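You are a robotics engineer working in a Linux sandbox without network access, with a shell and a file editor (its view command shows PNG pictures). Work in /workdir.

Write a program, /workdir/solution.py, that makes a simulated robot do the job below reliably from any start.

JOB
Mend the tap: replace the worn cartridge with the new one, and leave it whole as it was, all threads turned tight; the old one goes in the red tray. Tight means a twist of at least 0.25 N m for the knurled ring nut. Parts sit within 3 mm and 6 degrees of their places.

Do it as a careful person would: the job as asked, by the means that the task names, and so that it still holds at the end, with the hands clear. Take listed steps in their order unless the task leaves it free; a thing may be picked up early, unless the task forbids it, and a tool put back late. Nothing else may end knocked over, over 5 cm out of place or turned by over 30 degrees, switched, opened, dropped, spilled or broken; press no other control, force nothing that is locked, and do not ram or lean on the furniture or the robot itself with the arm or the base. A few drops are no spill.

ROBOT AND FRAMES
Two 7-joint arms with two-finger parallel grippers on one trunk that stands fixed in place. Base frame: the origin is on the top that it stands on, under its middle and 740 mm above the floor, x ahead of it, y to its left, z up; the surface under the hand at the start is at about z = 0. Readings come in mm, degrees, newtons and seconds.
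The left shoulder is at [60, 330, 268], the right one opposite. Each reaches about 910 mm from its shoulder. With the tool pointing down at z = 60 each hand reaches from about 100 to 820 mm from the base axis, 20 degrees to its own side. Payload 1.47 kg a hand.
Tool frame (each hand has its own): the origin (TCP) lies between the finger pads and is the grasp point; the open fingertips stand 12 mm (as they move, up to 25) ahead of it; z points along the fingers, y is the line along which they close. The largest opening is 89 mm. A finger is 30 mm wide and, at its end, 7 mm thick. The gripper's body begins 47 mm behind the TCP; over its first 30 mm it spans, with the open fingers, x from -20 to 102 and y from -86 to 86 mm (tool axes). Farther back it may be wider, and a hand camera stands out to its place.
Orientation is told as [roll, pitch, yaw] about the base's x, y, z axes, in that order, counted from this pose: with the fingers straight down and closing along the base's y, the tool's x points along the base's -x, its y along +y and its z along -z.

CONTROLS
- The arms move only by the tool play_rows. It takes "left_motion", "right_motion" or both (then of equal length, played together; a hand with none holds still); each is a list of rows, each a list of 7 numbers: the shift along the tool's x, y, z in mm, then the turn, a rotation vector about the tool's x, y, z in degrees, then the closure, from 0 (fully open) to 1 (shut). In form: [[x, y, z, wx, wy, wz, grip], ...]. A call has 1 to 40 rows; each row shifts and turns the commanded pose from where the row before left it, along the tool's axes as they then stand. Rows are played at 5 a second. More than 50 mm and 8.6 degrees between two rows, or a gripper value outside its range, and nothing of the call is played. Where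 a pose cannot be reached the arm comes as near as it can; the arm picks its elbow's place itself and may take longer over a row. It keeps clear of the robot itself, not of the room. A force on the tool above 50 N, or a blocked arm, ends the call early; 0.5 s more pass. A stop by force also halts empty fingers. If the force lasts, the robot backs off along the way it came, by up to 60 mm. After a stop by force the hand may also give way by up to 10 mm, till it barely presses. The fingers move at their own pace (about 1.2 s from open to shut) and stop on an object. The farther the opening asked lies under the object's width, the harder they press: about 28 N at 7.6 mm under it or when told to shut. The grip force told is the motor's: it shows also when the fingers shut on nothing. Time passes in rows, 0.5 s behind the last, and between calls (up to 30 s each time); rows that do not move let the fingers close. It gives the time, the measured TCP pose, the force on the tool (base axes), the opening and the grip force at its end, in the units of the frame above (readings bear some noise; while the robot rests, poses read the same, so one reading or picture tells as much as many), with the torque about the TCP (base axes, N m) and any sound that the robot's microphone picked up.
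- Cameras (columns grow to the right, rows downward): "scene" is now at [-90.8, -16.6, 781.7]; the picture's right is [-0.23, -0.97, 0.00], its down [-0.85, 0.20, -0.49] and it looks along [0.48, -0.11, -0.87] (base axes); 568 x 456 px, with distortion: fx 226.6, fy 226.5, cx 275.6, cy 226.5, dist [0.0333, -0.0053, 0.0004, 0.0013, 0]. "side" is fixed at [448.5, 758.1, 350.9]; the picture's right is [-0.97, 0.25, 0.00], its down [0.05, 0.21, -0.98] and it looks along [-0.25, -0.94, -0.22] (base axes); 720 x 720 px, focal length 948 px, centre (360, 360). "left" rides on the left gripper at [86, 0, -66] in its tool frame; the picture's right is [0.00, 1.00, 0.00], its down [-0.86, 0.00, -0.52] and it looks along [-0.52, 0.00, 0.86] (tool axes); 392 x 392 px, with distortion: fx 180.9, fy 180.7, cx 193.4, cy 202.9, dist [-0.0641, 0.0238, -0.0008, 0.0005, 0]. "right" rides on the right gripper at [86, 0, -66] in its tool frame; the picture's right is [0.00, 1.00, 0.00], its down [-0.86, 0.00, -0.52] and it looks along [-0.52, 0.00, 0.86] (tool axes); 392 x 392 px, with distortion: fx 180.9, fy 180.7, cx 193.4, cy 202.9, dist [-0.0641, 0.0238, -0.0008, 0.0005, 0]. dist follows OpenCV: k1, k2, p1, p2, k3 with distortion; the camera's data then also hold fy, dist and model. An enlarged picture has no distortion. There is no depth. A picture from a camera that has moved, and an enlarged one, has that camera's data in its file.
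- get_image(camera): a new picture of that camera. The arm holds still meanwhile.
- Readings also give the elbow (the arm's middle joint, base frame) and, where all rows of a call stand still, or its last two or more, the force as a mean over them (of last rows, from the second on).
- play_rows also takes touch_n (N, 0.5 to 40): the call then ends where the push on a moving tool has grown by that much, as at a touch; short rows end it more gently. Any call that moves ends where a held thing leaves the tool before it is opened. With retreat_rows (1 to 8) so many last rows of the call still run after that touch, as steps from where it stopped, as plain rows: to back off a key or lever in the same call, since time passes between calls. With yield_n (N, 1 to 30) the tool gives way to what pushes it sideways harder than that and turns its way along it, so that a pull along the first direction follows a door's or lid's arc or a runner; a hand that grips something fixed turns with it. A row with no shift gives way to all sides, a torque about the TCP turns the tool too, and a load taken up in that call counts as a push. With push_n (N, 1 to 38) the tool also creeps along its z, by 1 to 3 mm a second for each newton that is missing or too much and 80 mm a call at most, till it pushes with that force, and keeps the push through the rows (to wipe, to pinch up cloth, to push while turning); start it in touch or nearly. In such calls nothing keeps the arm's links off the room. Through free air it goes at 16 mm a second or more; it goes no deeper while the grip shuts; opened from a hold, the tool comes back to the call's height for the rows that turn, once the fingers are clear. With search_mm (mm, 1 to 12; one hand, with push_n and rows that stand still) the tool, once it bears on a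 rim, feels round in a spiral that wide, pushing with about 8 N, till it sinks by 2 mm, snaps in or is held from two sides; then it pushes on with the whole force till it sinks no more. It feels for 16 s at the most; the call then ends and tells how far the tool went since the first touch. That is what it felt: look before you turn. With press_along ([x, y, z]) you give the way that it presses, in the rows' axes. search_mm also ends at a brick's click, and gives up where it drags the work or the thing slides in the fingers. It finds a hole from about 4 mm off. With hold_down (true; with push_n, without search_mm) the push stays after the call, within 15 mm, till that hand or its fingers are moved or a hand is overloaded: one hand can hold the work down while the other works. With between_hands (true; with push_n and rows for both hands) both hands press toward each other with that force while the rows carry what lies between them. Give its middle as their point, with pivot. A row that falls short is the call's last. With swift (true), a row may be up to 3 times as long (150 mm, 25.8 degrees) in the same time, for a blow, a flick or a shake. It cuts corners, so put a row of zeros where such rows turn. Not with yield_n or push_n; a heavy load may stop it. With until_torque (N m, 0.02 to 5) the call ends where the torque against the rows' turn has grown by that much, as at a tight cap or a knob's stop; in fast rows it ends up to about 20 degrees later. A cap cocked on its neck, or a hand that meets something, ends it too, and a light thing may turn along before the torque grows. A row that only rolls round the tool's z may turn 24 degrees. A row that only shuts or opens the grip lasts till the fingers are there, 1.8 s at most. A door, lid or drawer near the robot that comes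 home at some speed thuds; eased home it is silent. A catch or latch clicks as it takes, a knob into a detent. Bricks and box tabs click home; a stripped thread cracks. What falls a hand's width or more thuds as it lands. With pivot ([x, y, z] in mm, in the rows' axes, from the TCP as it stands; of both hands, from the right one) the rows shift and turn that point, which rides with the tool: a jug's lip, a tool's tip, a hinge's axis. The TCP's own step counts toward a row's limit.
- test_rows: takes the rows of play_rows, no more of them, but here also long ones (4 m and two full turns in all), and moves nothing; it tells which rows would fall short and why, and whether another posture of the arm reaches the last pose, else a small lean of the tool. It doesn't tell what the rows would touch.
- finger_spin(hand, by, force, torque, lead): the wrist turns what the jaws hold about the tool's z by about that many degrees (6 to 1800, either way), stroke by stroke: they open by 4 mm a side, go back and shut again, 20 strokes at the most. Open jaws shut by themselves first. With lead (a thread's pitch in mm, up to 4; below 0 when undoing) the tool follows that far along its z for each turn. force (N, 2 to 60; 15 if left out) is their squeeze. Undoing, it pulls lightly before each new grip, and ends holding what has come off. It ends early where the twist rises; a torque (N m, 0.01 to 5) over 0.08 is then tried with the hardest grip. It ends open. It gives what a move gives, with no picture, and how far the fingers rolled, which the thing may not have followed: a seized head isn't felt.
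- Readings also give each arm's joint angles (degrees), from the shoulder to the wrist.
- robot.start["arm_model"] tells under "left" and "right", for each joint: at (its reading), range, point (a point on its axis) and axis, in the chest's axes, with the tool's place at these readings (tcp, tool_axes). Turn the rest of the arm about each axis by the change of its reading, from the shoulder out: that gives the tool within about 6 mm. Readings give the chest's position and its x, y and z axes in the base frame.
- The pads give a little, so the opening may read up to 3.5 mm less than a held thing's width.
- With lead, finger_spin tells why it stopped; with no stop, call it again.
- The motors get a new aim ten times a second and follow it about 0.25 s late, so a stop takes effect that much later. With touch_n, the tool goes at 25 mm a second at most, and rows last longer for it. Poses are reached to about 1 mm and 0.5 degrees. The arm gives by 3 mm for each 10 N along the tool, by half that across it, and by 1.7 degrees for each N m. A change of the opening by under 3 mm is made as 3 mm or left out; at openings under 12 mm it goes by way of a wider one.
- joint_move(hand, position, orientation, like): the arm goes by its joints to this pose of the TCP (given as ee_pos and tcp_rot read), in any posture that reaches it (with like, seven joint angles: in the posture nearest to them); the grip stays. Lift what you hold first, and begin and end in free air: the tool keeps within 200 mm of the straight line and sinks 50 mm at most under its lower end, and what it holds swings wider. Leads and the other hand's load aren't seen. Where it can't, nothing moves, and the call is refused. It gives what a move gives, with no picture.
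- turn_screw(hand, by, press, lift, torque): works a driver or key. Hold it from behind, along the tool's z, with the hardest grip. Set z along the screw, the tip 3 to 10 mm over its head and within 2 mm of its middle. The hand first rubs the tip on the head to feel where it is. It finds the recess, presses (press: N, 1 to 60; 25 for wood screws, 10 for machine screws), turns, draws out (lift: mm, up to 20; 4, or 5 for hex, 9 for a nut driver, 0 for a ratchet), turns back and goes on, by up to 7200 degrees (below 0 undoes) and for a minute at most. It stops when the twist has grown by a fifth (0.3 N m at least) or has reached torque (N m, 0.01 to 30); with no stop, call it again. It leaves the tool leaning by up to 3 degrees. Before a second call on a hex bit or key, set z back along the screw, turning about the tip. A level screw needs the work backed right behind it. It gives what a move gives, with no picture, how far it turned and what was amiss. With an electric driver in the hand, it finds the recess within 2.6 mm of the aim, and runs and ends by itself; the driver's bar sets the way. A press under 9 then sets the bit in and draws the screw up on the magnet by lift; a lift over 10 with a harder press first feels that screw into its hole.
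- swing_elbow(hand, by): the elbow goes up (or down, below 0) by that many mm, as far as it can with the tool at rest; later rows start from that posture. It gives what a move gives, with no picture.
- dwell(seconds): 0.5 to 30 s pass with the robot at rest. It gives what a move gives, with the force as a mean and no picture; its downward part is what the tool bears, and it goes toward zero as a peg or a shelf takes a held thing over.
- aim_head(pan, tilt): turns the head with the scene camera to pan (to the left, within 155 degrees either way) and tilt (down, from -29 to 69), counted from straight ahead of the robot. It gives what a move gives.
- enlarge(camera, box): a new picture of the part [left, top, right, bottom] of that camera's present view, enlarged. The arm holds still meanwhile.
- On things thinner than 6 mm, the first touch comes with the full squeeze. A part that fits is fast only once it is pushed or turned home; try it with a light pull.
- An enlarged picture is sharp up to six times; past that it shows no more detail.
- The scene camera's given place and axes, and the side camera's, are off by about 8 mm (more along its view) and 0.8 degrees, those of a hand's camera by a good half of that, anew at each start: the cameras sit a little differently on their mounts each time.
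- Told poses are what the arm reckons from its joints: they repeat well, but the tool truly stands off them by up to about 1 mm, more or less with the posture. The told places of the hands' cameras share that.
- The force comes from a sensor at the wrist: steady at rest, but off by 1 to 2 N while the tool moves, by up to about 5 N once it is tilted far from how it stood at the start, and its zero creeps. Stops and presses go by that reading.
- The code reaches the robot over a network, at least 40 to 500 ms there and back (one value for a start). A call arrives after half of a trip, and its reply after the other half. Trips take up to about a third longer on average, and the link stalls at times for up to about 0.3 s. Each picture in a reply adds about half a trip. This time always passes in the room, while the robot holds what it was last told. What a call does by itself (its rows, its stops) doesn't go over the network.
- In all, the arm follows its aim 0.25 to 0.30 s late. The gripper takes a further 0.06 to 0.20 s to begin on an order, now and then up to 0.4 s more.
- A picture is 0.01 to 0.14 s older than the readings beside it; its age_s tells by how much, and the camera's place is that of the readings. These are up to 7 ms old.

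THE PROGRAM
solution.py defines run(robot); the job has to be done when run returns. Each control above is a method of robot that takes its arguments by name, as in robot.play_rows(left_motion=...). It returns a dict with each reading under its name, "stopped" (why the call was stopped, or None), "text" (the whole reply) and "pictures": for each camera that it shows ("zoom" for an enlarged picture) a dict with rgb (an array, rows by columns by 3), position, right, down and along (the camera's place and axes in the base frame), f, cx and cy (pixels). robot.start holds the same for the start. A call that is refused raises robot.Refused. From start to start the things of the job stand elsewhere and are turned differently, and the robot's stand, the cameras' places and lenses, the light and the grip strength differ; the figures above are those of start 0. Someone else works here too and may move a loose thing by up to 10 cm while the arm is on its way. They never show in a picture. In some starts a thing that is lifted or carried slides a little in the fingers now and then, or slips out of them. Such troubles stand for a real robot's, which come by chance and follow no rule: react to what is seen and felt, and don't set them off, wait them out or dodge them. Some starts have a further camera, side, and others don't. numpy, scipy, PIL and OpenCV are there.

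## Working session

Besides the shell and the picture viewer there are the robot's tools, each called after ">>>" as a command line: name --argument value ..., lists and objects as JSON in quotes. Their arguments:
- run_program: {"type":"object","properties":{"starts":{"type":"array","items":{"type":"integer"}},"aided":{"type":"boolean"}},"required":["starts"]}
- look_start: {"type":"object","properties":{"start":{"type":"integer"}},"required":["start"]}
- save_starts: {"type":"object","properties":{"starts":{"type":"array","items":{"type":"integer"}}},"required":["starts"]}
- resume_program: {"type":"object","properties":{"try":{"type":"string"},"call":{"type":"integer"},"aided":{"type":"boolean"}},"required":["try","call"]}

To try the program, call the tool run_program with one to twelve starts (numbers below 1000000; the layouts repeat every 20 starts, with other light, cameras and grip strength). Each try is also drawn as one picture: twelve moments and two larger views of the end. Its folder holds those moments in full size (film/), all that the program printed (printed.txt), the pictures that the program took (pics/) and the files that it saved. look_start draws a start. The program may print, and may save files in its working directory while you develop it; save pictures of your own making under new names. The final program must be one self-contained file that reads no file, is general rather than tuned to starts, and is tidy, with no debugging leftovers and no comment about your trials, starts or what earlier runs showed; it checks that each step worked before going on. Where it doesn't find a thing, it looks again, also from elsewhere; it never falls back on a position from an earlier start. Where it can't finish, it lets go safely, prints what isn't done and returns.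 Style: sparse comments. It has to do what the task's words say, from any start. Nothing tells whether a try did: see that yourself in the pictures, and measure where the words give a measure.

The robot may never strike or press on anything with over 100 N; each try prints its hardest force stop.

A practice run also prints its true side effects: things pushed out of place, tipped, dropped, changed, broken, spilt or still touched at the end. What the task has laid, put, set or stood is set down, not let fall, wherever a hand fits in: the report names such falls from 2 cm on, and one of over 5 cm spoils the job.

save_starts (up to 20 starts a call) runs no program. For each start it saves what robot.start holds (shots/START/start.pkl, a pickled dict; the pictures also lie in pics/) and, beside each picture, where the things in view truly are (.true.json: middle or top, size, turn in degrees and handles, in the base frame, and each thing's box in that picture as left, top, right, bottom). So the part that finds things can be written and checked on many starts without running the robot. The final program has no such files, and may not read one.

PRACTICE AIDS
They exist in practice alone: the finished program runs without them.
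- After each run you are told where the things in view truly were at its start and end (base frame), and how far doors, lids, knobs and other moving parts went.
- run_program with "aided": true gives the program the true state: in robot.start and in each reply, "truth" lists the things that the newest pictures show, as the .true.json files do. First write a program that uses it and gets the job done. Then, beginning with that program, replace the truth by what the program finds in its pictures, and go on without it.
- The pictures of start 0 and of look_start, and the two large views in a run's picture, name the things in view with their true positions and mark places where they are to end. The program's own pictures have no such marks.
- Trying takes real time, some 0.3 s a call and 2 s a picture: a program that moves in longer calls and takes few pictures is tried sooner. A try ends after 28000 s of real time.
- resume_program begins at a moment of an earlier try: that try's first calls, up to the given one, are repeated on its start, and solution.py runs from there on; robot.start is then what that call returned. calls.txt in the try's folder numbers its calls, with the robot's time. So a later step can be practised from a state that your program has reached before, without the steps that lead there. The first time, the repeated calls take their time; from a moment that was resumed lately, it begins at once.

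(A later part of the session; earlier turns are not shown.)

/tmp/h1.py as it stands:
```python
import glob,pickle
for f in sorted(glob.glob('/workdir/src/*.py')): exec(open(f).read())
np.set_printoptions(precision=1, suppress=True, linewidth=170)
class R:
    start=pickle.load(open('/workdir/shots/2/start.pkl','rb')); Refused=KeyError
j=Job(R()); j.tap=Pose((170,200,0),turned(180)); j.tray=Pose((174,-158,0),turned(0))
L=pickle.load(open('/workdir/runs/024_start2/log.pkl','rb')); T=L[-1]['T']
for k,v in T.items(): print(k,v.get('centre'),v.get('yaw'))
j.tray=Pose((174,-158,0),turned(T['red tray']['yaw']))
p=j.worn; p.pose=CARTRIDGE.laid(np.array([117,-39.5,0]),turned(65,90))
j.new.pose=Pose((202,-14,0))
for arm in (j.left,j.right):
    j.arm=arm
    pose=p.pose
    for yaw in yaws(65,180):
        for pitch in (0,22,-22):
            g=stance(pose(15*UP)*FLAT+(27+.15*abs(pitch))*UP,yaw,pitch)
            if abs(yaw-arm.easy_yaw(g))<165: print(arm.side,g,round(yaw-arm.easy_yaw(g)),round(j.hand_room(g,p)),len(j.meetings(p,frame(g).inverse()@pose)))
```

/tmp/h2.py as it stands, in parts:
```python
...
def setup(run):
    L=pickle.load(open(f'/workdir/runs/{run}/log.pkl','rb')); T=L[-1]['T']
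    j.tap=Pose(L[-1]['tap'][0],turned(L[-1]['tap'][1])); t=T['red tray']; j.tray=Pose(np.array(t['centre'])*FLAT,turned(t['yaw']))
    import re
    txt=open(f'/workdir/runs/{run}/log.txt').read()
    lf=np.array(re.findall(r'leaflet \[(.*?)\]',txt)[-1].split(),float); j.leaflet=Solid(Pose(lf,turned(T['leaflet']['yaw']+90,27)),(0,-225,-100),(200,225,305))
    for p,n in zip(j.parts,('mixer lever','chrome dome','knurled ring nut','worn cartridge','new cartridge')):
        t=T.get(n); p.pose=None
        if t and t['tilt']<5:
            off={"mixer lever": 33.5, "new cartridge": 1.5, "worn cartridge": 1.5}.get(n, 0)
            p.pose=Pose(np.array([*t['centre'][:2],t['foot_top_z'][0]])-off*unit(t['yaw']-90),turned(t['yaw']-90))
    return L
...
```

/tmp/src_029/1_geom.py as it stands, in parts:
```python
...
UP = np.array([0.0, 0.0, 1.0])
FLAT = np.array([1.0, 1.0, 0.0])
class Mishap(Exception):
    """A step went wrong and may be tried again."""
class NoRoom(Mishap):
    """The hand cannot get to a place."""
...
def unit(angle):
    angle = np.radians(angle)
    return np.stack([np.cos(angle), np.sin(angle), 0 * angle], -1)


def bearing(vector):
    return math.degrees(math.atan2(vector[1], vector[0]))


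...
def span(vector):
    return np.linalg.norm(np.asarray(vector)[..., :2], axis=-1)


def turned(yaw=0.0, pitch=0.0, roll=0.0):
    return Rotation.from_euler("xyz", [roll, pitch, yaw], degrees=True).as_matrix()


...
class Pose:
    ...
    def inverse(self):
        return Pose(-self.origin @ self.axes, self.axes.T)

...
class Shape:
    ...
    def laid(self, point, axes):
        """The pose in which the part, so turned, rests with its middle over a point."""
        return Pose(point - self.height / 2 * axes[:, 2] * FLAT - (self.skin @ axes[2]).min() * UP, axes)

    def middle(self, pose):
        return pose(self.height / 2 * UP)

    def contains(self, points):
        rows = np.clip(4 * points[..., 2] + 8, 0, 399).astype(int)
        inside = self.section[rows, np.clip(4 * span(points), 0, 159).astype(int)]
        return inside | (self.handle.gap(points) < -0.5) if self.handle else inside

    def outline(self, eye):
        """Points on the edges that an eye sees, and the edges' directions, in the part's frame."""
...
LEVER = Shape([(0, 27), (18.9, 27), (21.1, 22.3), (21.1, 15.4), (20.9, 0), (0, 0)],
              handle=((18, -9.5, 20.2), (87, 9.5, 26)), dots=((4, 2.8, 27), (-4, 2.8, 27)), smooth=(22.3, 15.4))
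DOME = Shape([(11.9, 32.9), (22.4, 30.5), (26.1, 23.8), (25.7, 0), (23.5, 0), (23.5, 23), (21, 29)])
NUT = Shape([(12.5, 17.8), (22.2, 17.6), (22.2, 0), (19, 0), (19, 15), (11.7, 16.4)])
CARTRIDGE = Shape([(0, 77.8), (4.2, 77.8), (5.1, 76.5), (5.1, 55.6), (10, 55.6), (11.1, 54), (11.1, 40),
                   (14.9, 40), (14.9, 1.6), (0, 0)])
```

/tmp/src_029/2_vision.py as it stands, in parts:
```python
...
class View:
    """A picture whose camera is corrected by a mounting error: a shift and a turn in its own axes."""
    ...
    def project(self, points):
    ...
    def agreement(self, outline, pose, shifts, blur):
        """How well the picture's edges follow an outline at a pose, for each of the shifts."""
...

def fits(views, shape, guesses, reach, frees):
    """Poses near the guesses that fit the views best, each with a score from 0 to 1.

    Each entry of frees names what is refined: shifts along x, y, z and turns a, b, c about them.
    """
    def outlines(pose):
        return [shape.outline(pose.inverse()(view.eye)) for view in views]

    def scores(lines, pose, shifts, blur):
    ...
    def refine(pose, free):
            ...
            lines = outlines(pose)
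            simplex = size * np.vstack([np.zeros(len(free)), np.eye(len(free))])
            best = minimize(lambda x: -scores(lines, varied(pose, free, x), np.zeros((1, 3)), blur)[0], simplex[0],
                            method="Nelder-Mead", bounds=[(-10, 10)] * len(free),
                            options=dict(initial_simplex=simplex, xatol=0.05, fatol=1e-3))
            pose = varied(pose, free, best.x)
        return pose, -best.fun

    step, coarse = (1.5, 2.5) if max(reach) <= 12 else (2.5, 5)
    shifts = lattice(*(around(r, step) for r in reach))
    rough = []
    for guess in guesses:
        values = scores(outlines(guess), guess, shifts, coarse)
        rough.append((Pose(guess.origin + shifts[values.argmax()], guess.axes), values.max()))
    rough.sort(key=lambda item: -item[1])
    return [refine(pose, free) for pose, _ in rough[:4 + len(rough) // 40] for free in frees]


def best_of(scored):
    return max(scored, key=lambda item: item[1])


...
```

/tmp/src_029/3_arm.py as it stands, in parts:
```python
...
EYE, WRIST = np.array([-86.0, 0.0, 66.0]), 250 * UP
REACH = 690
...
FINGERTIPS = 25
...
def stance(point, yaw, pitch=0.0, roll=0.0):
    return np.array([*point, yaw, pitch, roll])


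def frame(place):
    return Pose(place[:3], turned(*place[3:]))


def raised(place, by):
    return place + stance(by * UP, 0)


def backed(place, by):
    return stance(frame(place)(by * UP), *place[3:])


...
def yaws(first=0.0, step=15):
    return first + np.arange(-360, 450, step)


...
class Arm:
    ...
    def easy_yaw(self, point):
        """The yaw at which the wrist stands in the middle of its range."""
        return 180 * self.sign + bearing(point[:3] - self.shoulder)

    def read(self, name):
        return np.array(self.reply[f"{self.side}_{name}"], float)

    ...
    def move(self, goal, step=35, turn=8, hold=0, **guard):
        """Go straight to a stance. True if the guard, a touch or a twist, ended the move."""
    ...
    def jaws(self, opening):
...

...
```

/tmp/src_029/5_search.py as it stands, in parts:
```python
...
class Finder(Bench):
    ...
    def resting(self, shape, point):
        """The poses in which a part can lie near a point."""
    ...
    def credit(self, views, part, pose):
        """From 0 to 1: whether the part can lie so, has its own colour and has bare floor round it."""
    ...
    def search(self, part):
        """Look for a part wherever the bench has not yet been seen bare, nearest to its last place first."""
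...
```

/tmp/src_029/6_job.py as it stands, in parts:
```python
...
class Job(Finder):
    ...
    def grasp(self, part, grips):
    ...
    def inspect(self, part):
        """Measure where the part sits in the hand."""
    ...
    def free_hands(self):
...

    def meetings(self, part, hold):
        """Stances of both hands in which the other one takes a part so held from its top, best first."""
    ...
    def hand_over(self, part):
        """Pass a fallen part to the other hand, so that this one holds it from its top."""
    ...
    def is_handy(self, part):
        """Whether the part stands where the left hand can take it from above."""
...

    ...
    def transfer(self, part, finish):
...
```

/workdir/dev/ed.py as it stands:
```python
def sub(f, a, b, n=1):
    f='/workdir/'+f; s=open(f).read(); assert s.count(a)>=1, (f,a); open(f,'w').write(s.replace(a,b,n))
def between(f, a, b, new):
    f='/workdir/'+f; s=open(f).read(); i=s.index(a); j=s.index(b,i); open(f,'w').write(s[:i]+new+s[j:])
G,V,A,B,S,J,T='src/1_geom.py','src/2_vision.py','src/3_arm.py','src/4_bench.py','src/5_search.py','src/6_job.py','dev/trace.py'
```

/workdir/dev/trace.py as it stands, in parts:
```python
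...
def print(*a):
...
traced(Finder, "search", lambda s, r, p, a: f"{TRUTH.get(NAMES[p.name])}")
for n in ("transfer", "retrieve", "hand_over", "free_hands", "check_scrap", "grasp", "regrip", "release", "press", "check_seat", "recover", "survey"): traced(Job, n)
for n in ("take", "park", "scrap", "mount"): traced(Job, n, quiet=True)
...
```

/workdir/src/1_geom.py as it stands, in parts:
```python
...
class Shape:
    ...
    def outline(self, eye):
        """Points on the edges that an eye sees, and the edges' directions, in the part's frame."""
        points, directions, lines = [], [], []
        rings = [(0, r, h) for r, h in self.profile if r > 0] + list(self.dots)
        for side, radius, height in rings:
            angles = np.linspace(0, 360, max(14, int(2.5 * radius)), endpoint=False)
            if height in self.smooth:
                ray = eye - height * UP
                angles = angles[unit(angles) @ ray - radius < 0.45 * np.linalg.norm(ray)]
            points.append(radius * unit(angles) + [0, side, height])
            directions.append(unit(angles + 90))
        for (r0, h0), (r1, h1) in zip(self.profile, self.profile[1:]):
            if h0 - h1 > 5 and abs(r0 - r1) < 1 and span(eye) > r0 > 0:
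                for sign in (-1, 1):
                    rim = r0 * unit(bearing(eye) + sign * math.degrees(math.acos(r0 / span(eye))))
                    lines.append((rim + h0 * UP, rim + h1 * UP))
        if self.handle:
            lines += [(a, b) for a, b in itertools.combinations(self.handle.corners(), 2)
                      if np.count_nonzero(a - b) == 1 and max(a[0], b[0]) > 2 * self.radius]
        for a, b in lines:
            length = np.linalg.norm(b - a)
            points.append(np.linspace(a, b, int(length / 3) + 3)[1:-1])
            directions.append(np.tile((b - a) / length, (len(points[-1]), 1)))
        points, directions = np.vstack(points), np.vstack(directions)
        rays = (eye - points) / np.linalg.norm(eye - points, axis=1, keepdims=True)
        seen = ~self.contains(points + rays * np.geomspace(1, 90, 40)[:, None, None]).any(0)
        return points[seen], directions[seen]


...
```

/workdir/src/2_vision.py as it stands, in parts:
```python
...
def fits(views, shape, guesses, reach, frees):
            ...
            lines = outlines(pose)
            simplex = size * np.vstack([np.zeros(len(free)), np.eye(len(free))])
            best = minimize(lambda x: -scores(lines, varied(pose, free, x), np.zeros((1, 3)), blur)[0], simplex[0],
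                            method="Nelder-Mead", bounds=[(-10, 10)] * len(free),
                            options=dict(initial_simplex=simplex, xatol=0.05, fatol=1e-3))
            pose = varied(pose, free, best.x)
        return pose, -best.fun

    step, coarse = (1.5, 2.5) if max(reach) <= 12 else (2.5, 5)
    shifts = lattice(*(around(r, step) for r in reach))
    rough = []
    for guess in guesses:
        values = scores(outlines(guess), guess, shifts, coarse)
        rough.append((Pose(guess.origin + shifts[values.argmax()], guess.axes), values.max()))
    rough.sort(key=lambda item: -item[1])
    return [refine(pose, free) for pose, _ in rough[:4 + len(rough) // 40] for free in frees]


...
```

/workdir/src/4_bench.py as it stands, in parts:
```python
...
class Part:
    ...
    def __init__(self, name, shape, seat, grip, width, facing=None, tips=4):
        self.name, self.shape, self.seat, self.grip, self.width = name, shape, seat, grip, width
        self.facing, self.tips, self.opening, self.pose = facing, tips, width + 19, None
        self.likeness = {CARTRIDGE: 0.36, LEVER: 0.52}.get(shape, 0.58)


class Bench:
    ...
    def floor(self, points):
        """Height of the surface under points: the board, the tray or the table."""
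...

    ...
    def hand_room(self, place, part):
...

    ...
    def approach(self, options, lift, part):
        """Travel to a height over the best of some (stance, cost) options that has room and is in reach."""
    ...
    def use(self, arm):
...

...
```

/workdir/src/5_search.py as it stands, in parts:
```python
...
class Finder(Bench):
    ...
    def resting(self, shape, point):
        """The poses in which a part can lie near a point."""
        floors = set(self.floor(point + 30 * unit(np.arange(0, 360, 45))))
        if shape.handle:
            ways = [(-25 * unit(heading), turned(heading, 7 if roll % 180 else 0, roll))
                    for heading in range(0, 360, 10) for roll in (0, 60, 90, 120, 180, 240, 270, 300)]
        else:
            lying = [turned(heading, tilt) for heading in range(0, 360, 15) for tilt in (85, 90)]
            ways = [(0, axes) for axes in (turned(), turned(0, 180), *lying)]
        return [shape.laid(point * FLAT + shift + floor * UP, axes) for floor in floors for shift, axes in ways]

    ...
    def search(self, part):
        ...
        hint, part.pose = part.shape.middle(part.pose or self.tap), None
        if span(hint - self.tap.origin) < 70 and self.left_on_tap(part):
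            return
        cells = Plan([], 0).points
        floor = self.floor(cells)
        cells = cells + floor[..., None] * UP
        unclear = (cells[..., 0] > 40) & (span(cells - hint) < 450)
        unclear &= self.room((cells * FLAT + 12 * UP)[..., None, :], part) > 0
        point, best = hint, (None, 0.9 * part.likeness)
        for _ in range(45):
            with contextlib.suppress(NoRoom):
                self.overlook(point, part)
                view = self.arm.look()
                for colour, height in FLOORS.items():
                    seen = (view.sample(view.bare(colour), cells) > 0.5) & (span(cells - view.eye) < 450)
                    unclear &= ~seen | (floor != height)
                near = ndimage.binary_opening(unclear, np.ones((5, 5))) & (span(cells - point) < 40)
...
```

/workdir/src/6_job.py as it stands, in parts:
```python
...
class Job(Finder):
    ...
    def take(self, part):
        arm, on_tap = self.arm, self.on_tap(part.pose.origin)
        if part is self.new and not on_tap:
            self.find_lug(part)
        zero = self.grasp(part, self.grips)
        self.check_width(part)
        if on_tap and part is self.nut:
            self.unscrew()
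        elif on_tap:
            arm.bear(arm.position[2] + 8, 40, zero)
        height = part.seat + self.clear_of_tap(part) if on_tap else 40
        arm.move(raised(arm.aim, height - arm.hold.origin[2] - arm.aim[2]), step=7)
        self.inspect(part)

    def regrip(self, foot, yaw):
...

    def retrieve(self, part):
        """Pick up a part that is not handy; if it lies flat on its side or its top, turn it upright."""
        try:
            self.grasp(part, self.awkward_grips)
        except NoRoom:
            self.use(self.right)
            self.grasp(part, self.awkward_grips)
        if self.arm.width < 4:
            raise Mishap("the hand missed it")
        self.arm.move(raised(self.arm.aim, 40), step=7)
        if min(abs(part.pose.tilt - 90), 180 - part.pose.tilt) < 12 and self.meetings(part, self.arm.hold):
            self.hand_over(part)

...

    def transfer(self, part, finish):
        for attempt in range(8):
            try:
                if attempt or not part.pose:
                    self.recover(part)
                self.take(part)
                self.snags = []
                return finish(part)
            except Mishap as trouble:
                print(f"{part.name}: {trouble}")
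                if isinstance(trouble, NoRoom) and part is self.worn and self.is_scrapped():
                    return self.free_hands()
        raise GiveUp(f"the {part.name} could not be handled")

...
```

```bash
cd /workdir && cat > /tmp/n0.py <<'E'
exec(open('/tmp/h1.py').read().split("L=pickle")[0])
import time
C=pickle.load(open('/tmp/cases.pkl','rb'))
def load(d):
    views=[View(*v) for v in d['views']]
    j.tap=Pose(d['tap'][0],turned(d['tap'][1])); t=d['tray']
    j.tray=Pose(np.array(t['centre'])*FLAT,turned(t['yaw']+90)) if t else Pose((900,900,0))
    for p in j.parts: p.pose=None
    part=[p for p in j.parts if p.name==d['name']][0]
    t=min(d['truth'],key=lambda t:span(np.array(t['centre'])-d['point']),default=None)
    if not (t and span(np.array(t['centre'])-d['point'])<45 and t['centre'][2]<60): t=None
    return views,part,t
def draw(views,part,pose,size=300):
    ims=[]
    for v in views:
        im=v.picture['rgb'].copy()
        if pose is not None:
            for x,y in v.project(pose(part.shape.outline(pose.inverse()(v.eye))[0])): cv2.circle(im,(int(x),int(y)),1,(255,255,0),-1)
        ims.append(cv2.resize(im,(size,size),interpolation=cv2.INTER_AREA))
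    return np.vstack(ims)
def rate(d):
    views,part,t=load(d)
    found = fits(views, part.shape, j.resting(part.shape, d['point']), (30, 30, 0), ("xyc", "xyzabc"))
    pose,score=best_of((pose, (score - leaning) * j.credit(views, part, pose)) for (pose, score), leaning in zip(found, itertools.cycle((0, 0.06))))
    return views,part,t,pose,score,found
HARD=[('028_start6',100),('028_start6',103),('028_start6',106),('028_start9',39),('025_start14',141),('028_start15',39)]
E
cat > /tmp/n1.py <<'E'
exec(open('/tmp/n0.py').read())
ims=[]
for d in C:
    if (d['run'],d['i']) in HARD:
        t0=time.time(); views,part,t,pose,score,found=rate(d)
        print(d['run'],d['i'],d['name'],d['point'],t,'->',round(score,2),part.shape.middle(pose),round(pose.tilt),round(bearing(pose.axes[:,2])),[round(s,2) for _,s in found],round(time.time()-t0))
        ims.append(draw(views,part,pose,250))
cv2.imwrite('/tmp/n1.png',np.hstack(ims)[...,::-1])
E
python3 /tmp/n1.py
```

```text
025_start14 141 new cartridge [203.9  40.6   0. ] {'name': 'new cartridge', 'centre': [204.0, 64.0, 26.0], 'size': [30.0, 33.0, 78.0], 'yaw': 9.0, 'tilt': 73, 'foot_top_z': [-4.0, 56.0]} -> 0.35 [203.3  64.1  26. ] 73 95 [np.float64(0.21), np.float64(0.25), np.float64(0.2), np.float64(0.27), np.float64(0.18), np.float64(0.16), np.float64(0.25), np.float64(0.52), np.float64(0.18), np.float64(0.21)] 1
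028_start15 39 new cartridge [114.9  79.3   2.4] {'name': 'new cartridge', 'centre': [143.0, 51.0, 19.0], 'size': [30.0, 33.0, 78.0], 'yaw': -169.0, 'tilt': 82, 'foot_top_z': [-5.0, 43.0]} -> 0.43 [144.6  50.1  18.1] 85 75 [np.float64(0.52), np.float64(0.54), np.float64(0.44), np.float64(0.54), np.float64(0.22), np.float64(0.55), np.float64(0.53), np.float64(0.53), np.float64(0.21), np.float64(0.26), np.float64(0.44), np.float64(0.54)] 2
028_start6 100 dome [306.7 -28.6   0. ] {'name': 'chrome dome', 'centre': [303.0, -71.0, 26.0], 'size': [51.0, 51.0, 33.0], 'yaw': -72.0, 'tilt': 90, 'foot_top_z': [-9.0, 61.0]} -> 0.4 [311.4 -68.3  26.1] 90 17 [np.float64(0.47), np.float64(0.49), np.float64(0.19), np.float64(0.19), np.float64(0.2), np.float64(0.22), np.float64(0.36), np.float64(0.49), np.float64(0.18), np.float64(0.21)] 1
028_start6 103 dome [298.9 -71.2   0. ] {'name': 'chrome dome', 'centre': [303.0, -71.0, 26.0], 'size': [51.0, 51.0, 33.0], 'yaw': -72.0, 'tilt': 90, 'foot_top_z': [-9.0, 61.0]} -> 0.26 [303.8 -69.7  16.4] 0 0 [np.float64(0.31), np.float64(0.3), np.float64(0.28), np.float64(0.3), np.float64(0.33), np.float64(0.35), np.float64(0.29), np.float64(0.33), np.float64(0.27), np.float64(0.28)] 2
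028_start6 106 dome [326.2 -98.4   0. ] {'name': 'chrome dome', 'centre': [303.0, -71.0, 26.0], 'size': [51.0, 51.0, 33.0], 'yaw': -72.0, 'tilt': 90, 'foot_top_z': [-9.0, 61.0]} -> 0.49 [303.2 -70.4  26.1] 90 -163 [np.float64(0.33), np.float64(0.35), np.float64(0.44), np.float64(0.45), np.float64(0.28), np.float64(0.3), np.float64(0.34), np.float64(0.35), np.float64(0.56), np.float64(0.57)] 1
028_start9 39 worn cartridge [289.2 -99.5   3.3] {'name': 'worn cartridge', 'centre': [292.0, -101.0, 31.0], 'size': [30.0, 33.0, 78.0], 'yaw': -54.0, 'tilt': 71, 'foot_top_z': [-2.0, 64.0]} -> 0.21 [ 271.2 -129.5   42.9] 180 -9 [np.float64(0.25), np.float64(0.36), np.float64(0.21), np.float64(0.37), np.float64(0.24), np.float64(0.32), np.float64(0.23), np.float64(0.33), np.float64(0.22), np.float64(0.3), np.float64(0.13), np.float64(0.29)] 2
```

View /tmp/n1.png

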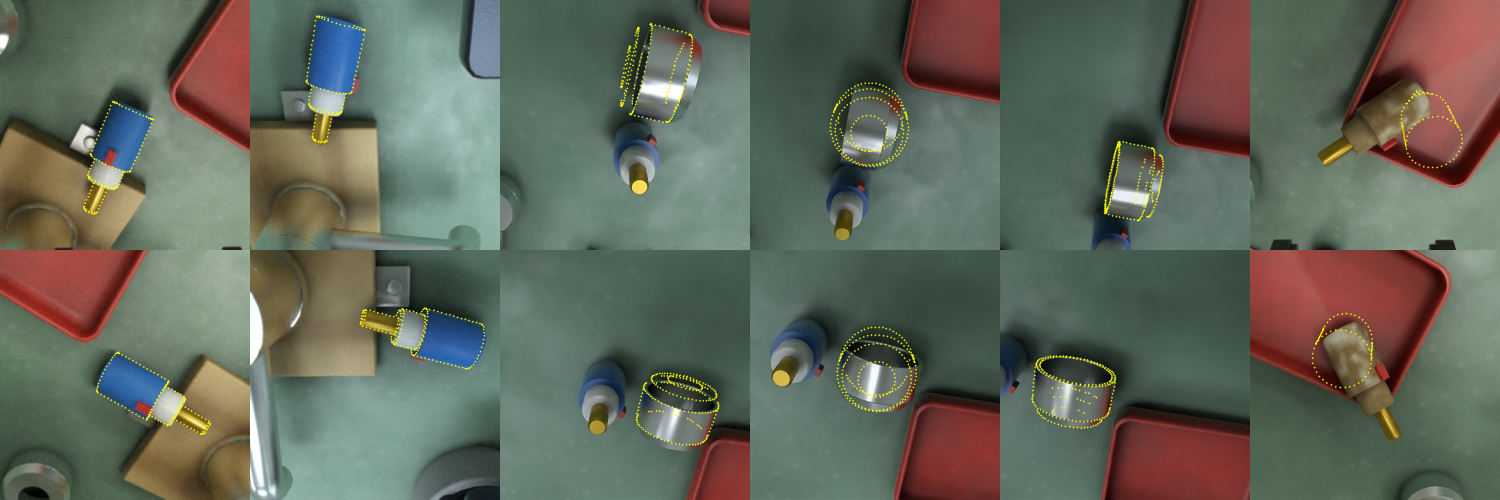

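```bash
cd /workdir && cat > /tmp/n2.py <<'E'
import sys
exec(open('/tmp/n0.py').read())
def resting(shape, point):
    floors = set(j.floor(point + 30 * unit(np.arange(0, 360, 45))))
    if shape.handle:
        ways = [(-25 * unit(heading), turned(heading, 7 if roll % 180 else 0, roll)) for heading in range(0, 360, 10) for roll in (0, 60, 90, 120, 180, 240, 270, 300)]
    else:
        tilts=(55,70,85,90,110) if shape is CARTRIDGE else (20,45,90,135,160)
        ways = [(0, axes) for axes in (turned(), turned(0, 180), *[turned(heading, tilt) for heading in range(0, 360, 10) for tilt in tilts])]
    return [shape.laid(point * FLAT + shift + floor * UP, axes) for floor in floors for shift, axes in ways]
src=open('/workdir/src/2_vision.py').read(); src=src[src.index('def fits'):src.index('def best_of')]
exec(src.replace('rough[:4 + len(rough) // 40]','rough[:14]').replace('(2.5, 5)','(2, 3.5)'))
out=[]
for k,d in enumerate(C):
    if k%2!=int(sys.argv[1]): continue
    t0=time.time(); views,part,t=load(d)
    found = fits(views, part.shape, resting(part.shape, d['point']), (36, 36, 0), ("xyc", "xyzabc"))
    out.append((k,[(p.origin,p.axes,s) for p,s in found],time.time()-t0))
pickle.dump(out,open(f'/tmp/n2_{sys.argv[1]}.pkl','wb'))
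E
export OMP_NUM_THREADS=1 OPENBLAS_NUM_THREADS=1; (timeout 3000 python3 /tmp/n2.py 0 & timeout 3000 python3 /tmp/n2.py 1; wait); ls -la /tmp/n2_*
```

```text
Still running in the background as job /tmp/bash_jobs.1000/579629e0583a (pid 11636).
```

```bash
cd /workdir; ls -la /tmp/n2_* 2>&1; cat /tmp/bash_jobs.1000/579629e0583a/rc /tmp/bash_jobs.1000/579629e0583a/stdout /tmp/bash_jobs.1000/579629e0583a/stderr 2>&1; ps aux | grep n2.py | head
```

```text
-rw-r--r-- 1 agent agent 981015 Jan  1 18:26 /tmp/n2_0.pkl
-rw-r--r-- 1 agent agent 981015 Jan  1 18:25 /tmp/n2_1.pkl
0
-rw-r--r-- 1 agent agent 981015 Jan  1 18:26 /tmp/n2_0.pkl
-rw-r--r-- 1 agent agent 981015 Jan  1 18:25 /tmp/n2_1.pkl
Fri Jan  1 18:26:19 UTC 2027
agent    11787  0.0  0.0   4320  2696 ?        S    18:40   0:00 grep n2.py
```

```bash
cd /workdir && cat > /tmp/n3.py <<'E'
exec(open('/tmp/n0.py').read())
R=sorted(pickle.load(open('/tmp/n2_0.pkl','rb'))+pickle.load(open('/tmp/n2_1.pkl','rb')),key=lambda r:r[0])
print('mean time',np.mean([r[2] for r in R]))
rows=[]
for k,F,_ in R:
    d=C[k]; views,part,t=load(d)
    for p in j.parts:
        o=dict(d['others']).get(p.name)
        if o and o['tilt']<5 and p is not part:
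            off={"lever": 33.5, "new cartridge": 1.5, "worn cartridge": 1.5}.get(p.name, 0)
            p.pose=Pose(np.array([*o['centre'][:2],o['foot_top_z'][0]])-off*unit(o['yaw']-90),turned(o['yaw']-90))
    for v in views:
        v.colour=functools.lru_cache(None)(v.colour)
    c=[(Pose(o,a),s,(s-l)*j.credit(views,part,Pose(o,a))) for (o,a,s),l in zip(F,itertools.cycle((0,0.06)))]
    pose,s,r=max(c,key=lambda x:x[2])
    ok=None
    if t:
        mid=pose((33.5,0,13.5)) if part is j.lever else part.shape.middle(pose)
        ok=span(mid-t['centre'])<6 and abs(pose.tilt-t['tilt'])<12
    rows.append((d['name'],k,d['run'][1:].replace('_start','/'),d['i'],t and t['tilt'],ok,round(r,2),round(s,2),round(pose.tilt),pose.origin,pose.axes))
pickle.dump(rows,open('/tmp/n3.pkl','wb'))
for name in sorted({r[0] for r in rows}):
    print('==',name)
    print(' true ok :',' '.join(f"{r[6]}/{r[4]}" for r in sorted((r for r in rows if r[0]==name and r[5]),key=lambda r:r[6])))
    print(' true bad:',' '.join(f"[{r[1]}]{r[6]}/{r[4]}->{r[8]}" for r in sorted((r for r in rows if r[0]==name and r[5] is not None and not r[5]),key=lambda r:-r[6])))
    f=sorted((r for r in rows if r[0]==name and r[5] is None),key=lambda r:-r[6])
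    print(' false',len(f),':',' '.join(f"[{r[1]}]{r[6]}->{r[8]}" for r in f[:12]))
E
time python3 /tmp/n3.py
```

```text
mean time 10.460392667697025
== dome
 true ok : 0.49/90 0.66/180 0.66/0 0.66/0 0.66/0 0.67/180 0.67/0 0.68/0 0.68/0 0.68/180 0.68/0 0.69/0 0.69/0 0.7/0 0.7/0 0.72/0 0.72/180 0.74/0 0.74/0
 true bad: [353]0.4/90->90 [354]0.29/90->20
 false 62 : [361]0.73->180 [18]0.67->180 [64]0.65->180 [5]0.64->180 [253]0.35->90 [339]0.35->85 [58]0.34->90 [254]0.34->90 [357]0.34->76 [35]0.33->94 [258]0.32->90 [257]0.3->90
== lever
 true ok : 0.51/90 0.54/90 0.54/90 0.56/64 0.56/90 0.57/90 0.58/90 0.58/0 0.59/90 0.6/90 0.6/0 0.6/90 0.62/180 0.64/0 0.64/180 0.64/90 0.65/90 0.65/90 0.66/180 0.66/0 0.66/5 0.67/0 0.68/0 0.69/0 0.7/0 0.71/0
 true bad: [73]0.34/90->180
 false 126 : [99]0.51->76 [192]0.44->90 [101]0.43->74 [169]0.43->60 [177]0.43->71 [111]0.4->105 [120]0.4->51 [168]0.4->90 [50]0.39->60 [313]0.39->90 [23]0.38->60 [52]0.38->60
== new cartridge
 true ok : 0.39/90 0.41/73 0.43/82 0.44/82 0.53/90 0.55/90 0.55/90 0.59/90 0.59/90 0.59/0 0.6/0 0.6/0 0.61/90 0.62/0 0.63/0 0.64/0 0.64/0 0.65/0
 true bad: 
 false 33 : [226]0.56->91 [304]0.23->110 [151]0.22->110 [152]0.0->180 [153]0.0->110 [154]0.0->110 [155]0.0->70 [156]0.0->70 [157]0.0->90 [158]0.0->55 [161]0.0->70 [162]0.0->180
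== ring nut
 true ok : 0.59/180 0.73/6 0.79/0 0.79/0 0.81/180 0.81/0 0.83/180 0.88/0 0.88/0 0.88/0 0.89/0 0.89/0 0.89/0 0.9/0 0.91/0 0.92/0 0.92/0 0.92/0
 true bad: 
 false 55 : [7]0.86->0 [20]0.81->180 [6]0.78->180 [72]0.76->180 [71]0.74->180 [271]0.49->86 [292]0.49->90 [68]0.45->79 [67]0.43->73 [238]0.43->131 [144]0.42->90 [143]0.4->86
== worn cartridge
 true ok : 0.35/71 0.36/71 0.37/71 0.49/90
 true bad: [362]0.23/71->110
 false 25 : [363]0.21->70 [365]0.2->70 [378]0.19->180 [60]0.18->70 [387]0.18->180 [389]0.18->110 [376]0.16->85 [377]0.16->90 [375]0.15->55 [388]0.14->90 [368]0.12->55 [374]0.12->104
real	0m21.420s
user	0m20.698s
sys	0m0.827s
```

```bash
cd /workdir && cat > /tmp/e2.py <<'E'
exec(open('/workdir/dev/ed.py').read())
sub(V, '''    step, coarse = (1.5, 2.5) if max(reach) <= 12 else (2.5, 5)
''', '''    step, coarse = (1.5, 2.5) if max(reach) <= 12 else (2, 3.5) if len(views) > 1 else (2.5, 5)
''')
sub(V, '''    return [refine(pose, free) for pose, _ in rough[:4 + len(rough) // 40] for free in frees]
''', '''    tilts = [round(pose.tilt) for pose, _ in rough]
    return [refine(pose, free) for rank, (pose, _) in enumerate(rough) for free in frees
            if rank < 4 or tilts[:rank].count(tilts[rank]) < 2]
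''')
sub(S, '''            lying = [turned(heading, tilt) for heading in range(0, 360, 15) for tilt in (85, 90)]
''', '''            tilts = (55, 70, 87, 110) if shape is CARTRIDGE else (25, 90, 155)
            lying = [turned(heading, tilt) for heading in range(0, 360, 10) for tilt in tilts]
''')
sub(S, '(30, 30, 0), ("xyc", "xyzabc"))', '(36, 36, 0), ("xyc", "xyzabc"))')
sub('../tmp/n0.py', "(30, 30, 0)", "(36, 36, 0)")
E
python3 /tmp/e2.py; python3 /tmp/n1.py | sed 's/np.float64//g' | cut -c1-420
```

```text
025_start14 141 new cartridge [203.9  40.6   0. ] {'name': 'new cartridge', 'centre': [204.0, 64.0, 26.0], 'size': [30.0, 33.0, 78.0], 'yaw': 9.0, 'tilt': 73, 'foot_top_z': [-4.0, 56.0]} -> 0.41 [203.2  64.1  26.8] 70 95 [(0.52), (0.52), (0.52), (0.53), (0.29), (0.32), (0.21), (0.25), (0.22), (0.32), (0.26), (0.53), (0.27), (0.53), (0.23), (0.52), (0.29), (0.33), (0.21), (0.22)] 4
028_start15 39 new cartridge [114.9  79.3   2.4] {'name': 'new cartridge', 'centre': [143.0, 51.0, 19.0], 'size': [30.0, 33.0, 78.0], 'yaw': -169.0, 'tilt': 82, 'foot_top_z': [-5.0, 43.0]} -> 0.41 [144.5  50.   16.8] 87 75 [(0.5), (0.54), (0.5), (0.55), (0.31), (0.54), (0.31), (0.55), (0.33), (0.54), (0.34), (0.54), (0.26), (0.31), (0.23), (0.24), (0.22), (0.25), (0.21), (0.27), (0.11), (0.18), (0.13), (0.12)] 7
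028_start6 100 dome [306.7 -28.6   0. ] {'name': 'chrome dome', 'centre': [303.0, -71.0, 26.0], 'size': [51.0, 51.0, 33.0], 'yaw': -72.0, 'tilt': 90, 'foot_top_z': [-9.0, 61.0]} -> 0.4 [311.4 -68.3  26.1] 90 17 [(0.47), (0.48), (0.31), (0.32), (0.29), (0.33), (0.27), (0.33), (0.47), (0.49), (0.33), (0.35), (0.33), (0.34), (0.29), (0.35), (0.28), (0.31)] 4
028_start6 103 dome [298.9 -71.2   0. ] {'name': 'chrome dome', 'centre': [303.0, -71.0, 26.0], 'size': [51.0, 51.0, 33.0], 'yaw': -72.0, 'tilt': 90, 'foot_top_z': [-9.0, 61.0]} -> 0.29 [305.  -70.9  25.8] 25 -54 [(0.29), (0.31), (0.32), (0.33), (0.32), (0.33), (0.32), (0.32), (0.29), (0.31), (0.28), (0.3), (0.29), (0.33), (0.28), (0.29), (0.27), (0.28)] 4
028_start6 106 dome [326.2 -98.4   0. ] {'name': 'chrome dome', 'centre': [303.0, -71.0, 26.0], 'size': [51.0, 51.0, 33.0], 'yaw': -72.0, 'tilt': 90, 'foot_top_z': [-9.0, 61.0]} -> 0.49 [303.3 -70.5  26.1] 90 -163 [(0.57), (0.57), (0.33), (0.36), (0.34), (0.37), (0.33), (0.35), (0.44), (0.44), (0.31), (0.32), (0.32), (0.32), (0.28), (0.3)] 4
028_start9 39 worn cartridge [289.2 -99.5   3.3] {'name': 'worn cartridge', 'centre': [292.0, -101.0, 31.0], 'size': [30.0, 33.0, 78.0], 'yaw': -54.0, 'tilt': 71, 'foot_top_z': [-2.0, 64.0]} -> 0.35 [ 294.3 -102.2   30.8] 70 59 [(0.44), (0.47), (0.24), (0.36), (0.27), (0.28), (0.25), (0.28), (0.24), (0.27), (0.23), (0.33), (0.22), (0.24), (0.18), (0.2), (0.19), (0.25), (0.18), (0.25), (0.19), (0.24), (0.13), (0.2), (
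```

```bash
cd /workdir && cat > /tmp/n4.py <<'E'
exec(open('/tmp/n0.py').read())
ims=[]
for k in (353,354,355):
    views,part,t=load(C[k]); pose=DOME.laid(np.array([303.3,-70.5,0]),turned(-163,90))
    for b in (0.8,2.5,3.5,5): print(k,b,[round(float(v.agreement(DOME.outline(pose.inverse()(v.eye)),pose,np.zeros((1,3)),b)[0]),2) for v in views],end='; ')
    print([ (t['centre'],t['yaw']) for t in C[k]['truth']], views[0].picture['rgb'].shape)
    ims.append(draw(views,part,pose,400))
cv2.imwrite('/tmp/n1.png',np.hstack(ims)[...,::-1])
E
python3 /tmp/n4.py
```

```text
353 0.8 [0.38, 0.53]; 353 2.5 [0.31, 0.39]; 353 3.5 [0.27, 0.32]; 353 5 [0.22, 0.23]; [([303.0, -71.0, 26.0], -72.0), ([303.0, -71.0, 26.0], -72.0), ([303.0, -71.0, 26.0], -72.0), ([303.0, -71.0, 26.0], -72.0), ([303.0, -71.0, 26.0], -72.0)] (392, 392, 3)
354 0.8 [0.47, 0.59]; 354 2.5 [0.3, 0.44]; 354 3.5 [0.22, 0.34]; 354 5 [0.15, 0.24]; [([303.0, -71.0, 26.0], -72.0), ([303.0, -71.0, 26.0], -72.0), ([303.0, -71.0, 26.0], -72.0), ([303.0, -71.0, 26.0], -72.0), ([303.0, -71.0, 26.0], -72.0)] (392, 392, 3)
355 0.8 [0.52, 0.62]; 355 2.5 [0.35, 0.46]; 355 3.5 [0.28, 0.36]; 355 5 [0.22, 0.27]; [([303.0, -71.0, 26.0], -72.0), ([303.0, -71.0, 26.0], -72.0), ([303.0, -71.0, 26.0], -72.0), ([303.0, -71.0, 26.0], -72.0), ([303.0, -71.0, 26.0], -72.0)] (392, 392, 3)
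```

View /tmp/n1.png

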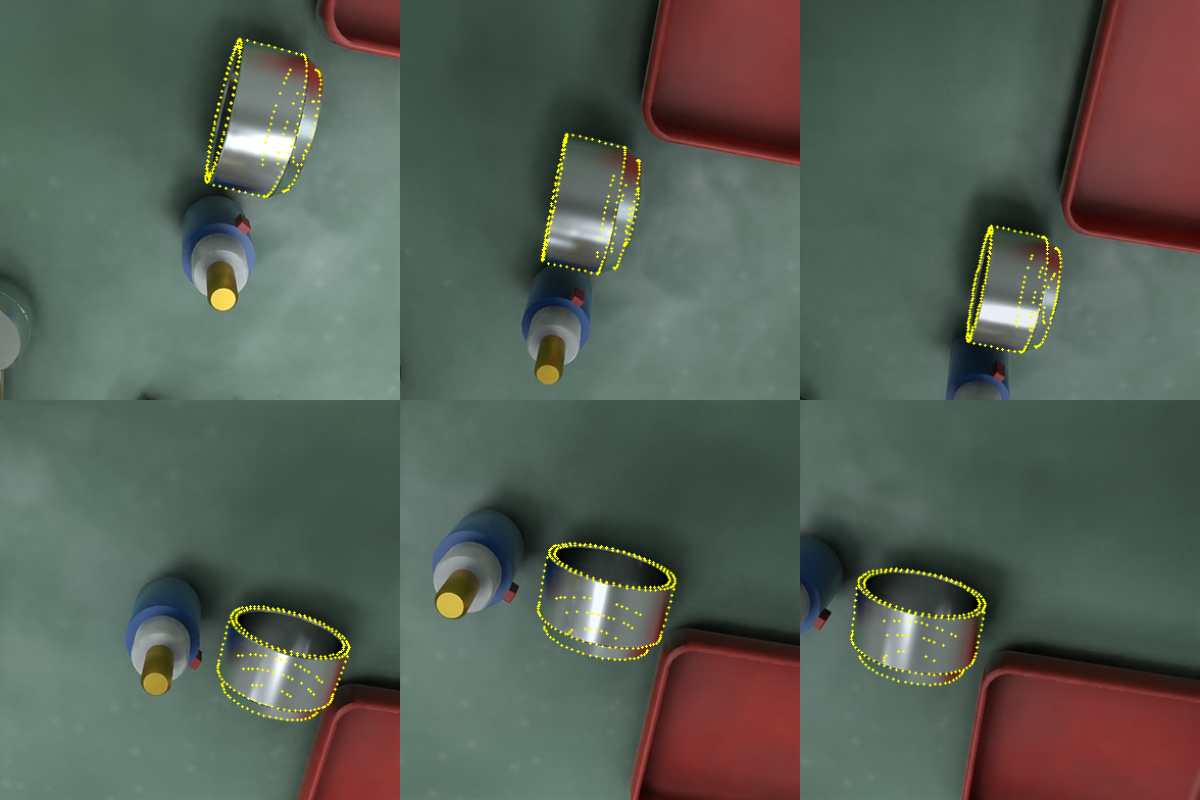

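```bash
cd /workdir && cat > /tmp/e3.py <<'E'
exec(open('/workdir/dev/ed.py').read())
sub(G, '''        seen = ~self.contains(points + rays * np.geomspace(1, 90, 40)[:, None, None]).any(0)
''', '''        seen = ~self.contains(points + rays * np.r_[1:50:0.7, 50:90:3][:, None, None]).any(0)
''')
sub(V, "(2, 3.5) if len(views) > 1", "(2, 2.5) if len(views) > 1")
E
python3 /tmp/e3.py; python3 /tmp/n1.py | sed 's/np.float64//g; s/{.*}//' | cut -c1-220
cat > /tmp/n2.py <<'E'
import sys
exec(open('/tmp/n0.py').read())
old=pickle.load(open('/tmp/n3.pkl','rb')); keep=[r[1] for r in old if r[5] is not None or r[6]>0.28]
out=[]
for n,k in enumerate(keep):
    if n%2!=int(sys.argv[1]): continue
    d=C[k]; t0=time.time(); views,part,t=load(d)
    found = fits(views, part.shape, j.resting(part.shape, d['point']), (36, 36, 0), ("xyc", "xyzabc"))
    out.append((k,[(p.origin,p.axes,s) for p,s in found],time.time()-t0))
pickle.dump(out,open(f'/tmp/n2_{sys.argv[1]}.pkl','wb'))
E
cp /tmp/n3.pkl /tmp/n3_full.pkl; sed -i "s#/tmp/n3.pkl#/tmp/n3_full.pkl#" /tmp/n2.py
export OMP_NUM_THREADS=1 OPENBLAS_NUM_THREADS=1; (nohup sh -c 'python3 /tmp/n2.py 0 & python3 /tmp/n2.py 1; wait; python3 /tmp/n3.py' > /tmp/n3.out 2>&1 &) 
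```

```text
025_start14 141 new cartridge [203.9  40.6   0. ]  -> 0.41 [203.2  64.1  26.8] 70 95 [(0.52), (0.51), (0.52), (0.52), (0.29), (0.34), (0.23), (0.32), (0.21), (0.25), (0.26), (0.53), (0.27), (0.53), (0.23), (0.52), (0.29)
028_start15 39 new cartridge [114.9  79.3   2.4]  -> 0.41 [144.5  49.9  16.8] 87 75 [(0.5), (0.54), (0.5), (0.54), (0.31), (0.55), (0.3), (0.55), (0.33), (0.54), (0.34), (0.54), (0.22), (0.25), (0.23), (0.25), (0.26), (0
028_start6 100 dome [306.7 -28.6   0. ]  -> 0.59 [302.7 -70.8  26.1] 90 -162 [(0.51), (0.53), (0.51), (0.53), (0.69), (0.71), (0.33), (0.32), (0.28), (0.32), (0.34), (0.36), (0.33), (0.35), (0.3), (0.33), (0.28), (0.34)]
028_start6 103 dome [298.9 -71.2   0. ]  -> 0.57 [303.3 -70.8  26.1] 90 -163 [(0.64), (0.67), (0.43), (0.46), (0.32), (0.34), (0.32), (0.33), (0.28), (0.3), (0.27), (0.29), (0.29), (0.33), (0.26), (0.29)] 4
028_start6 106 dome [326.2 -98.4   0. ]  -> 0.59 [303.3 -70.5  26.1] 90 -163 [(0.68), (0.69), (0.5), (0.5), (0.35), (0.4), (0.34), (0.35), (0.33), (0.35), (0.31), (0.32), (0.32), (0.33), (0.28), (0.29)] 4
028_start9 39 worn cartridge [289.2 -99.5   3.3]  -> 0.35 [ 294.4 -102.2   30.8] 70 59 [(0.44), (0.47), (0.41), (0.47), (0.24), (0.3), (0.27), (0.28), (0.24), (0.28), (0.22), (0.25), (0.22), (0.36), (0.18), (0.2), (0.23)
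```

```bash
cd /workdir && cat > /tmp/e4.py <<'E'
exec(open('/workdir/dev/ed.py').read())
between(J, '    def retrieve(self, part):', '    def transfer(self', '''    def drags(self, part):
        """The shift that best frees a part, and stances over it from which the shut fingertips can draw it."""
        skin = part.pose(part.shape.skin)
        top = part.pose(15 * UP) * FLAT + skin[:, 2].max() * UP
        shadow, shifts = skin * FLAT + (skin[:, 2].min() + 5) * UP, 55 * unit(np.arange(0, 360, 20))
        rooms = [np.minimum(self.room(shadow + share * shifts[:, None], part), 25) for share in (0.2, 0.5, 1)]
        shift = shifts[np.argmax(sum(rooms) + 4 * np.min(rooms, 0))]
        options = []
        for yaw, pitch in itertools.product(yaws(bearing(shift), 30), (0, 22, -22)):
            goal = backed(stance(top, yaw, pitch), FINGERTIPS + 6)
            room = min(self.hand_room(goal + stance(share * shift, 0), part) for share in (0.5, 1))
            options += [(goal, abs(pitch) + 0.3 * abs(unit(yaw + 90) @ shift) + max(0, 25 - room))] * (room > 3)
        return shift, options

    def drag(self, part):
        arm = self.arm
        arm.jaws(0)
        shift, options = self.drags(part)
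        goal = self.approach(options, 30, part)
        arm.move(raised(goal, -25), step=2.5, touch_n=4)
        arm.move(arm.aim + stance(shift, 0), step=4, push_n=7)
        arm.aim = arm.measured
        arm.move(raised(arm.aim, 40), step=15)
        part.pose = Pose(shift) @ part.pose

    def pick_up(self, part):
        self.grasp(part, self.awkward_grips)
        if self.arm.width < 4:
            raise Mishap("the hand missed it")
        self.arm.move(raised(self.arm.aim, 40), step=7)

    def retrieve(self, part):
        """Get a part out of an awkward place; if it lies flat on its side or its top, turn it upright."""
        for means, arm in itertools.product((self.pick_up, self.drag), (self.left, self.right)):
            self.use(arm)
            with contextlib.suppress(NoRoom):
                means(part)
                break
        else:
            raise NoRoom("no hand can get at it")
        flat = min(abs(part.pose.tilt - 90), 180 - part.pose.tilt) < 12
        if arm.held and flat and self.meetings(part, arm.hold):
            self.hand_over(part)

    def recover(self, part):
        for _ in range(6):
            self.free_hands()
            self.search(part)
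            if self.is_handy(part):
                return
            self.retrieve(part)
        raise Mishap("it does not stand")

''')
sub(J, '''        arm.move(raised(arm.aim, height - arm.hold.origin[2] - arm.aim[2]), step=7)
        self.inspect(part)
''', '''        taken = arm.aim
        try:
            arm.move(raised(taken, height - arm.hold.origin[2] - taken[2]), step=7)
            self.inspect(part)
        except Mishap:
            if not on_tap and arm.width > 3:
                arm.move(taken, step=4, touch_n=3)
            raise
''')
sub(B, '''        self.likeness = {CARTRIDGE: 0.36, LEVER: 0.52}.get(shape, 0.58)
''', '''        self.likeness = {CARTRIDGE: 0.34, LEVER: 0.52, DOME: 0.5, NUT: 0.58}[shape]
''')
sub(S, "(None, 0.9 * part.likeness)", "(None, 0.8 * part.likeness)")
sub(T, '("transfer", "retrieve",', '("transfer", "drag", "retrieve",')
E
python3 /tmp/e4.py; sleep 420; cat /tmp/n3.out
```

```text
(no output)
```

```bash
cd /workdir && cat > /tmp/mc.py <<'E'
import sys,collections
exec(open('/tmp/h2.py').read().replace("T=L[-1]['T']","T=[r for r in L if 'find_lug' in r['tag']][0]['T']"))
rng=np.random.default_rng(int(sys.argv[1]))
def feasible(options,part):
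    for goal,_ in options:
        strain=abs(goal[3]-j.arm.easy_yaw(goal)); wrist=frame(goal)(WRIST)-j.arm.shoulder
        if strain<165 and span(wrist)<REACH and abs(bearing(wrist))<105 and j.hand_room(goal,part)>3: return True
    return False
tally=collections.Counter(); bad=[]
for s in range(60+int(sys.argv[1]),72,2):
    setup(f'029_start{s}')
    for _ in range(25):
        p=j.parts[rng.integers(5)]; old=p.pose
        a=old.origin if old else j.tap.origin
        while True:
            pt=(j.tap.origin+rng.random()*(a-j.tap.origin)+rng.normal(0,55,3))*FLAT; h=rng.uniform(0,360)
            axes=(turned(h,7,rng.choice([90,270])) if rng.random()<.5 else turned(h,0,rng.choice([0,180]))) if p is j.lever else turned(h,90) if p.shape is CARTRIDGE else turned(h,rng.choice([0,180,180,90] if p is j.dome else [0,180]))
            way=unit(rng.uniform(0,360))
            for step in range(30):
                pose=p.shape.laid(pt+j.floor(pt)*UP,axes); skin=pose(p.shape.skin)
                low=skin*FLAT+(skin[:,2].min()+5)*UP
                if min(j.room(low,p),j.room(skin+UP,p))>=0: break
                pt=pt+2*way
            else: continue
            break
        p.pose=pose; j.arm=j.left; j.left.opening=j.right.opening=0
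        res='handy' if j.is_handy(p) else None
        for kind,f in (('pick',j.awkward_grips),('drag',lambda p:j.drags(p)[1])):
            for arm in (j.left,j.right):
                j.arm=arm
                if not res and feasible(f(p),p): res=kind+arm.side[0]
        tally[res]+=1
        if not res: bad.append((s,p.name,j.tap.inverse()(p.shape.middle(pose)),round(pose.tilt),p.shape.middle(pose)))
        p.pose=old
print(tally)
for b in bad: print(*b)
E
sleep 200; cat /tmp/n3.out; ps aux | grep -c n2.py
```

```text
4
```

```bash
cd /workdir; cat /tmp/n3.out; ps aux | grep "n[23].py" | head; ls -la /tmp/n2_* /tmp/mc.py; grep -n "def drag" src/6_job.py
```

```text
mean time 9.008281104779117
== dome
 true ok : 0.57/90 0.59/90 0.59/90 0.63/0 0.63/0 0.64/0 0.65/0 0.65/0 0.65/0 0.65/0 0.66/180 0.66/0 0.67/180 0.67/0 0.68/0 0.68/0 0.69/0 0.69/0 0.69/180 0.72/0 0.72/180
 true bad: 
 false 17 : [361]0.73->180 [18]0.66->180 [64]0.65->180 [5]0.64->180 [253]0.39->90 [339]0.39->85 [35]0.37->94 [58]0.37->90 [254]0.37->83 [357]0.37->77 [257]0.31->90 [265]0.31->155
== lever
 true ok : 0.51/90 0.54/90 0.54/90 0.56/64 0.56/90 0.57/90 0.58/90 0.59/90 0.59/0 0.6/0 0.6/90 0.61/90 0.62/180 0.64/0 0.64/180 0.64/90 0.65/90 0.65/90 0.66/180 0.66/0 0.66/5 0.67/0 0.68/0 0.69/0 0.7/0 0.71/0
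 true bad: [73]0.34/90->180
 false 53 : [192]0.44->90 [169]0.43->60 [98]0.42->75 [177]0.42->109 [168]0.39->90 [313]0.39->90 [23]0.38->60 [50]0.38->60 [52]0.38->60 [120]0.38->51 [101]0.37->60 [173]0.37->90
== new cartridge
 true ok : 0.39/90 0.41/73 0.41/82 0.41/82 0.5/90 0.54/90 0.54/90 0.57/90 0.57/90 0.59/0 0.6/0 0.61/0 0.62/90 0.63/0 0.63/0 0.64/0 0.64/0 0.65/0
 true bad: 
 false 1 : [226]0.54->91
== ring nut
 true ok : 0.59/180 0.75/6 0.79/0 0.8/0 0.8/0 0.81/180 0.83/180 0.88/0 0.9/0 0.9/0 0.91/0 0.91/0 0.91/0 0.91/0 0.92/0 0.92/0 0.92/0 0.93/0
 true bad: 
 false 29 : [7]0.86->0 [238]0.84->0 [20]0.81->180 [6]0.78->180 [72]0.76->180 [71]0.74->180 [271]0.48->86 [143]0.42->86 [144]0.42->90 [66]0.38->90 [240]0.37->84 [67]0.35->106
== worn cartridge
 true ok : 0.35/71 0.36/71 0.37/71 0.45/90
 true bad: [362]0.21/71->110
 false 0 : 
-rw-r--r-- 1 agent agent   1918 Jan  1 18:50 /tmp/mc.py
-rw-r--r-- 1 agent agent 353414 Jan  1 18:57 /tmp/n2_0.pkl
-rw-r--r-- 1 agent agent 349459 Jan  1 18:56 /tmp/n2_1.pkl
379:    def drags(self, part):
393:    def drag(self, part):
```

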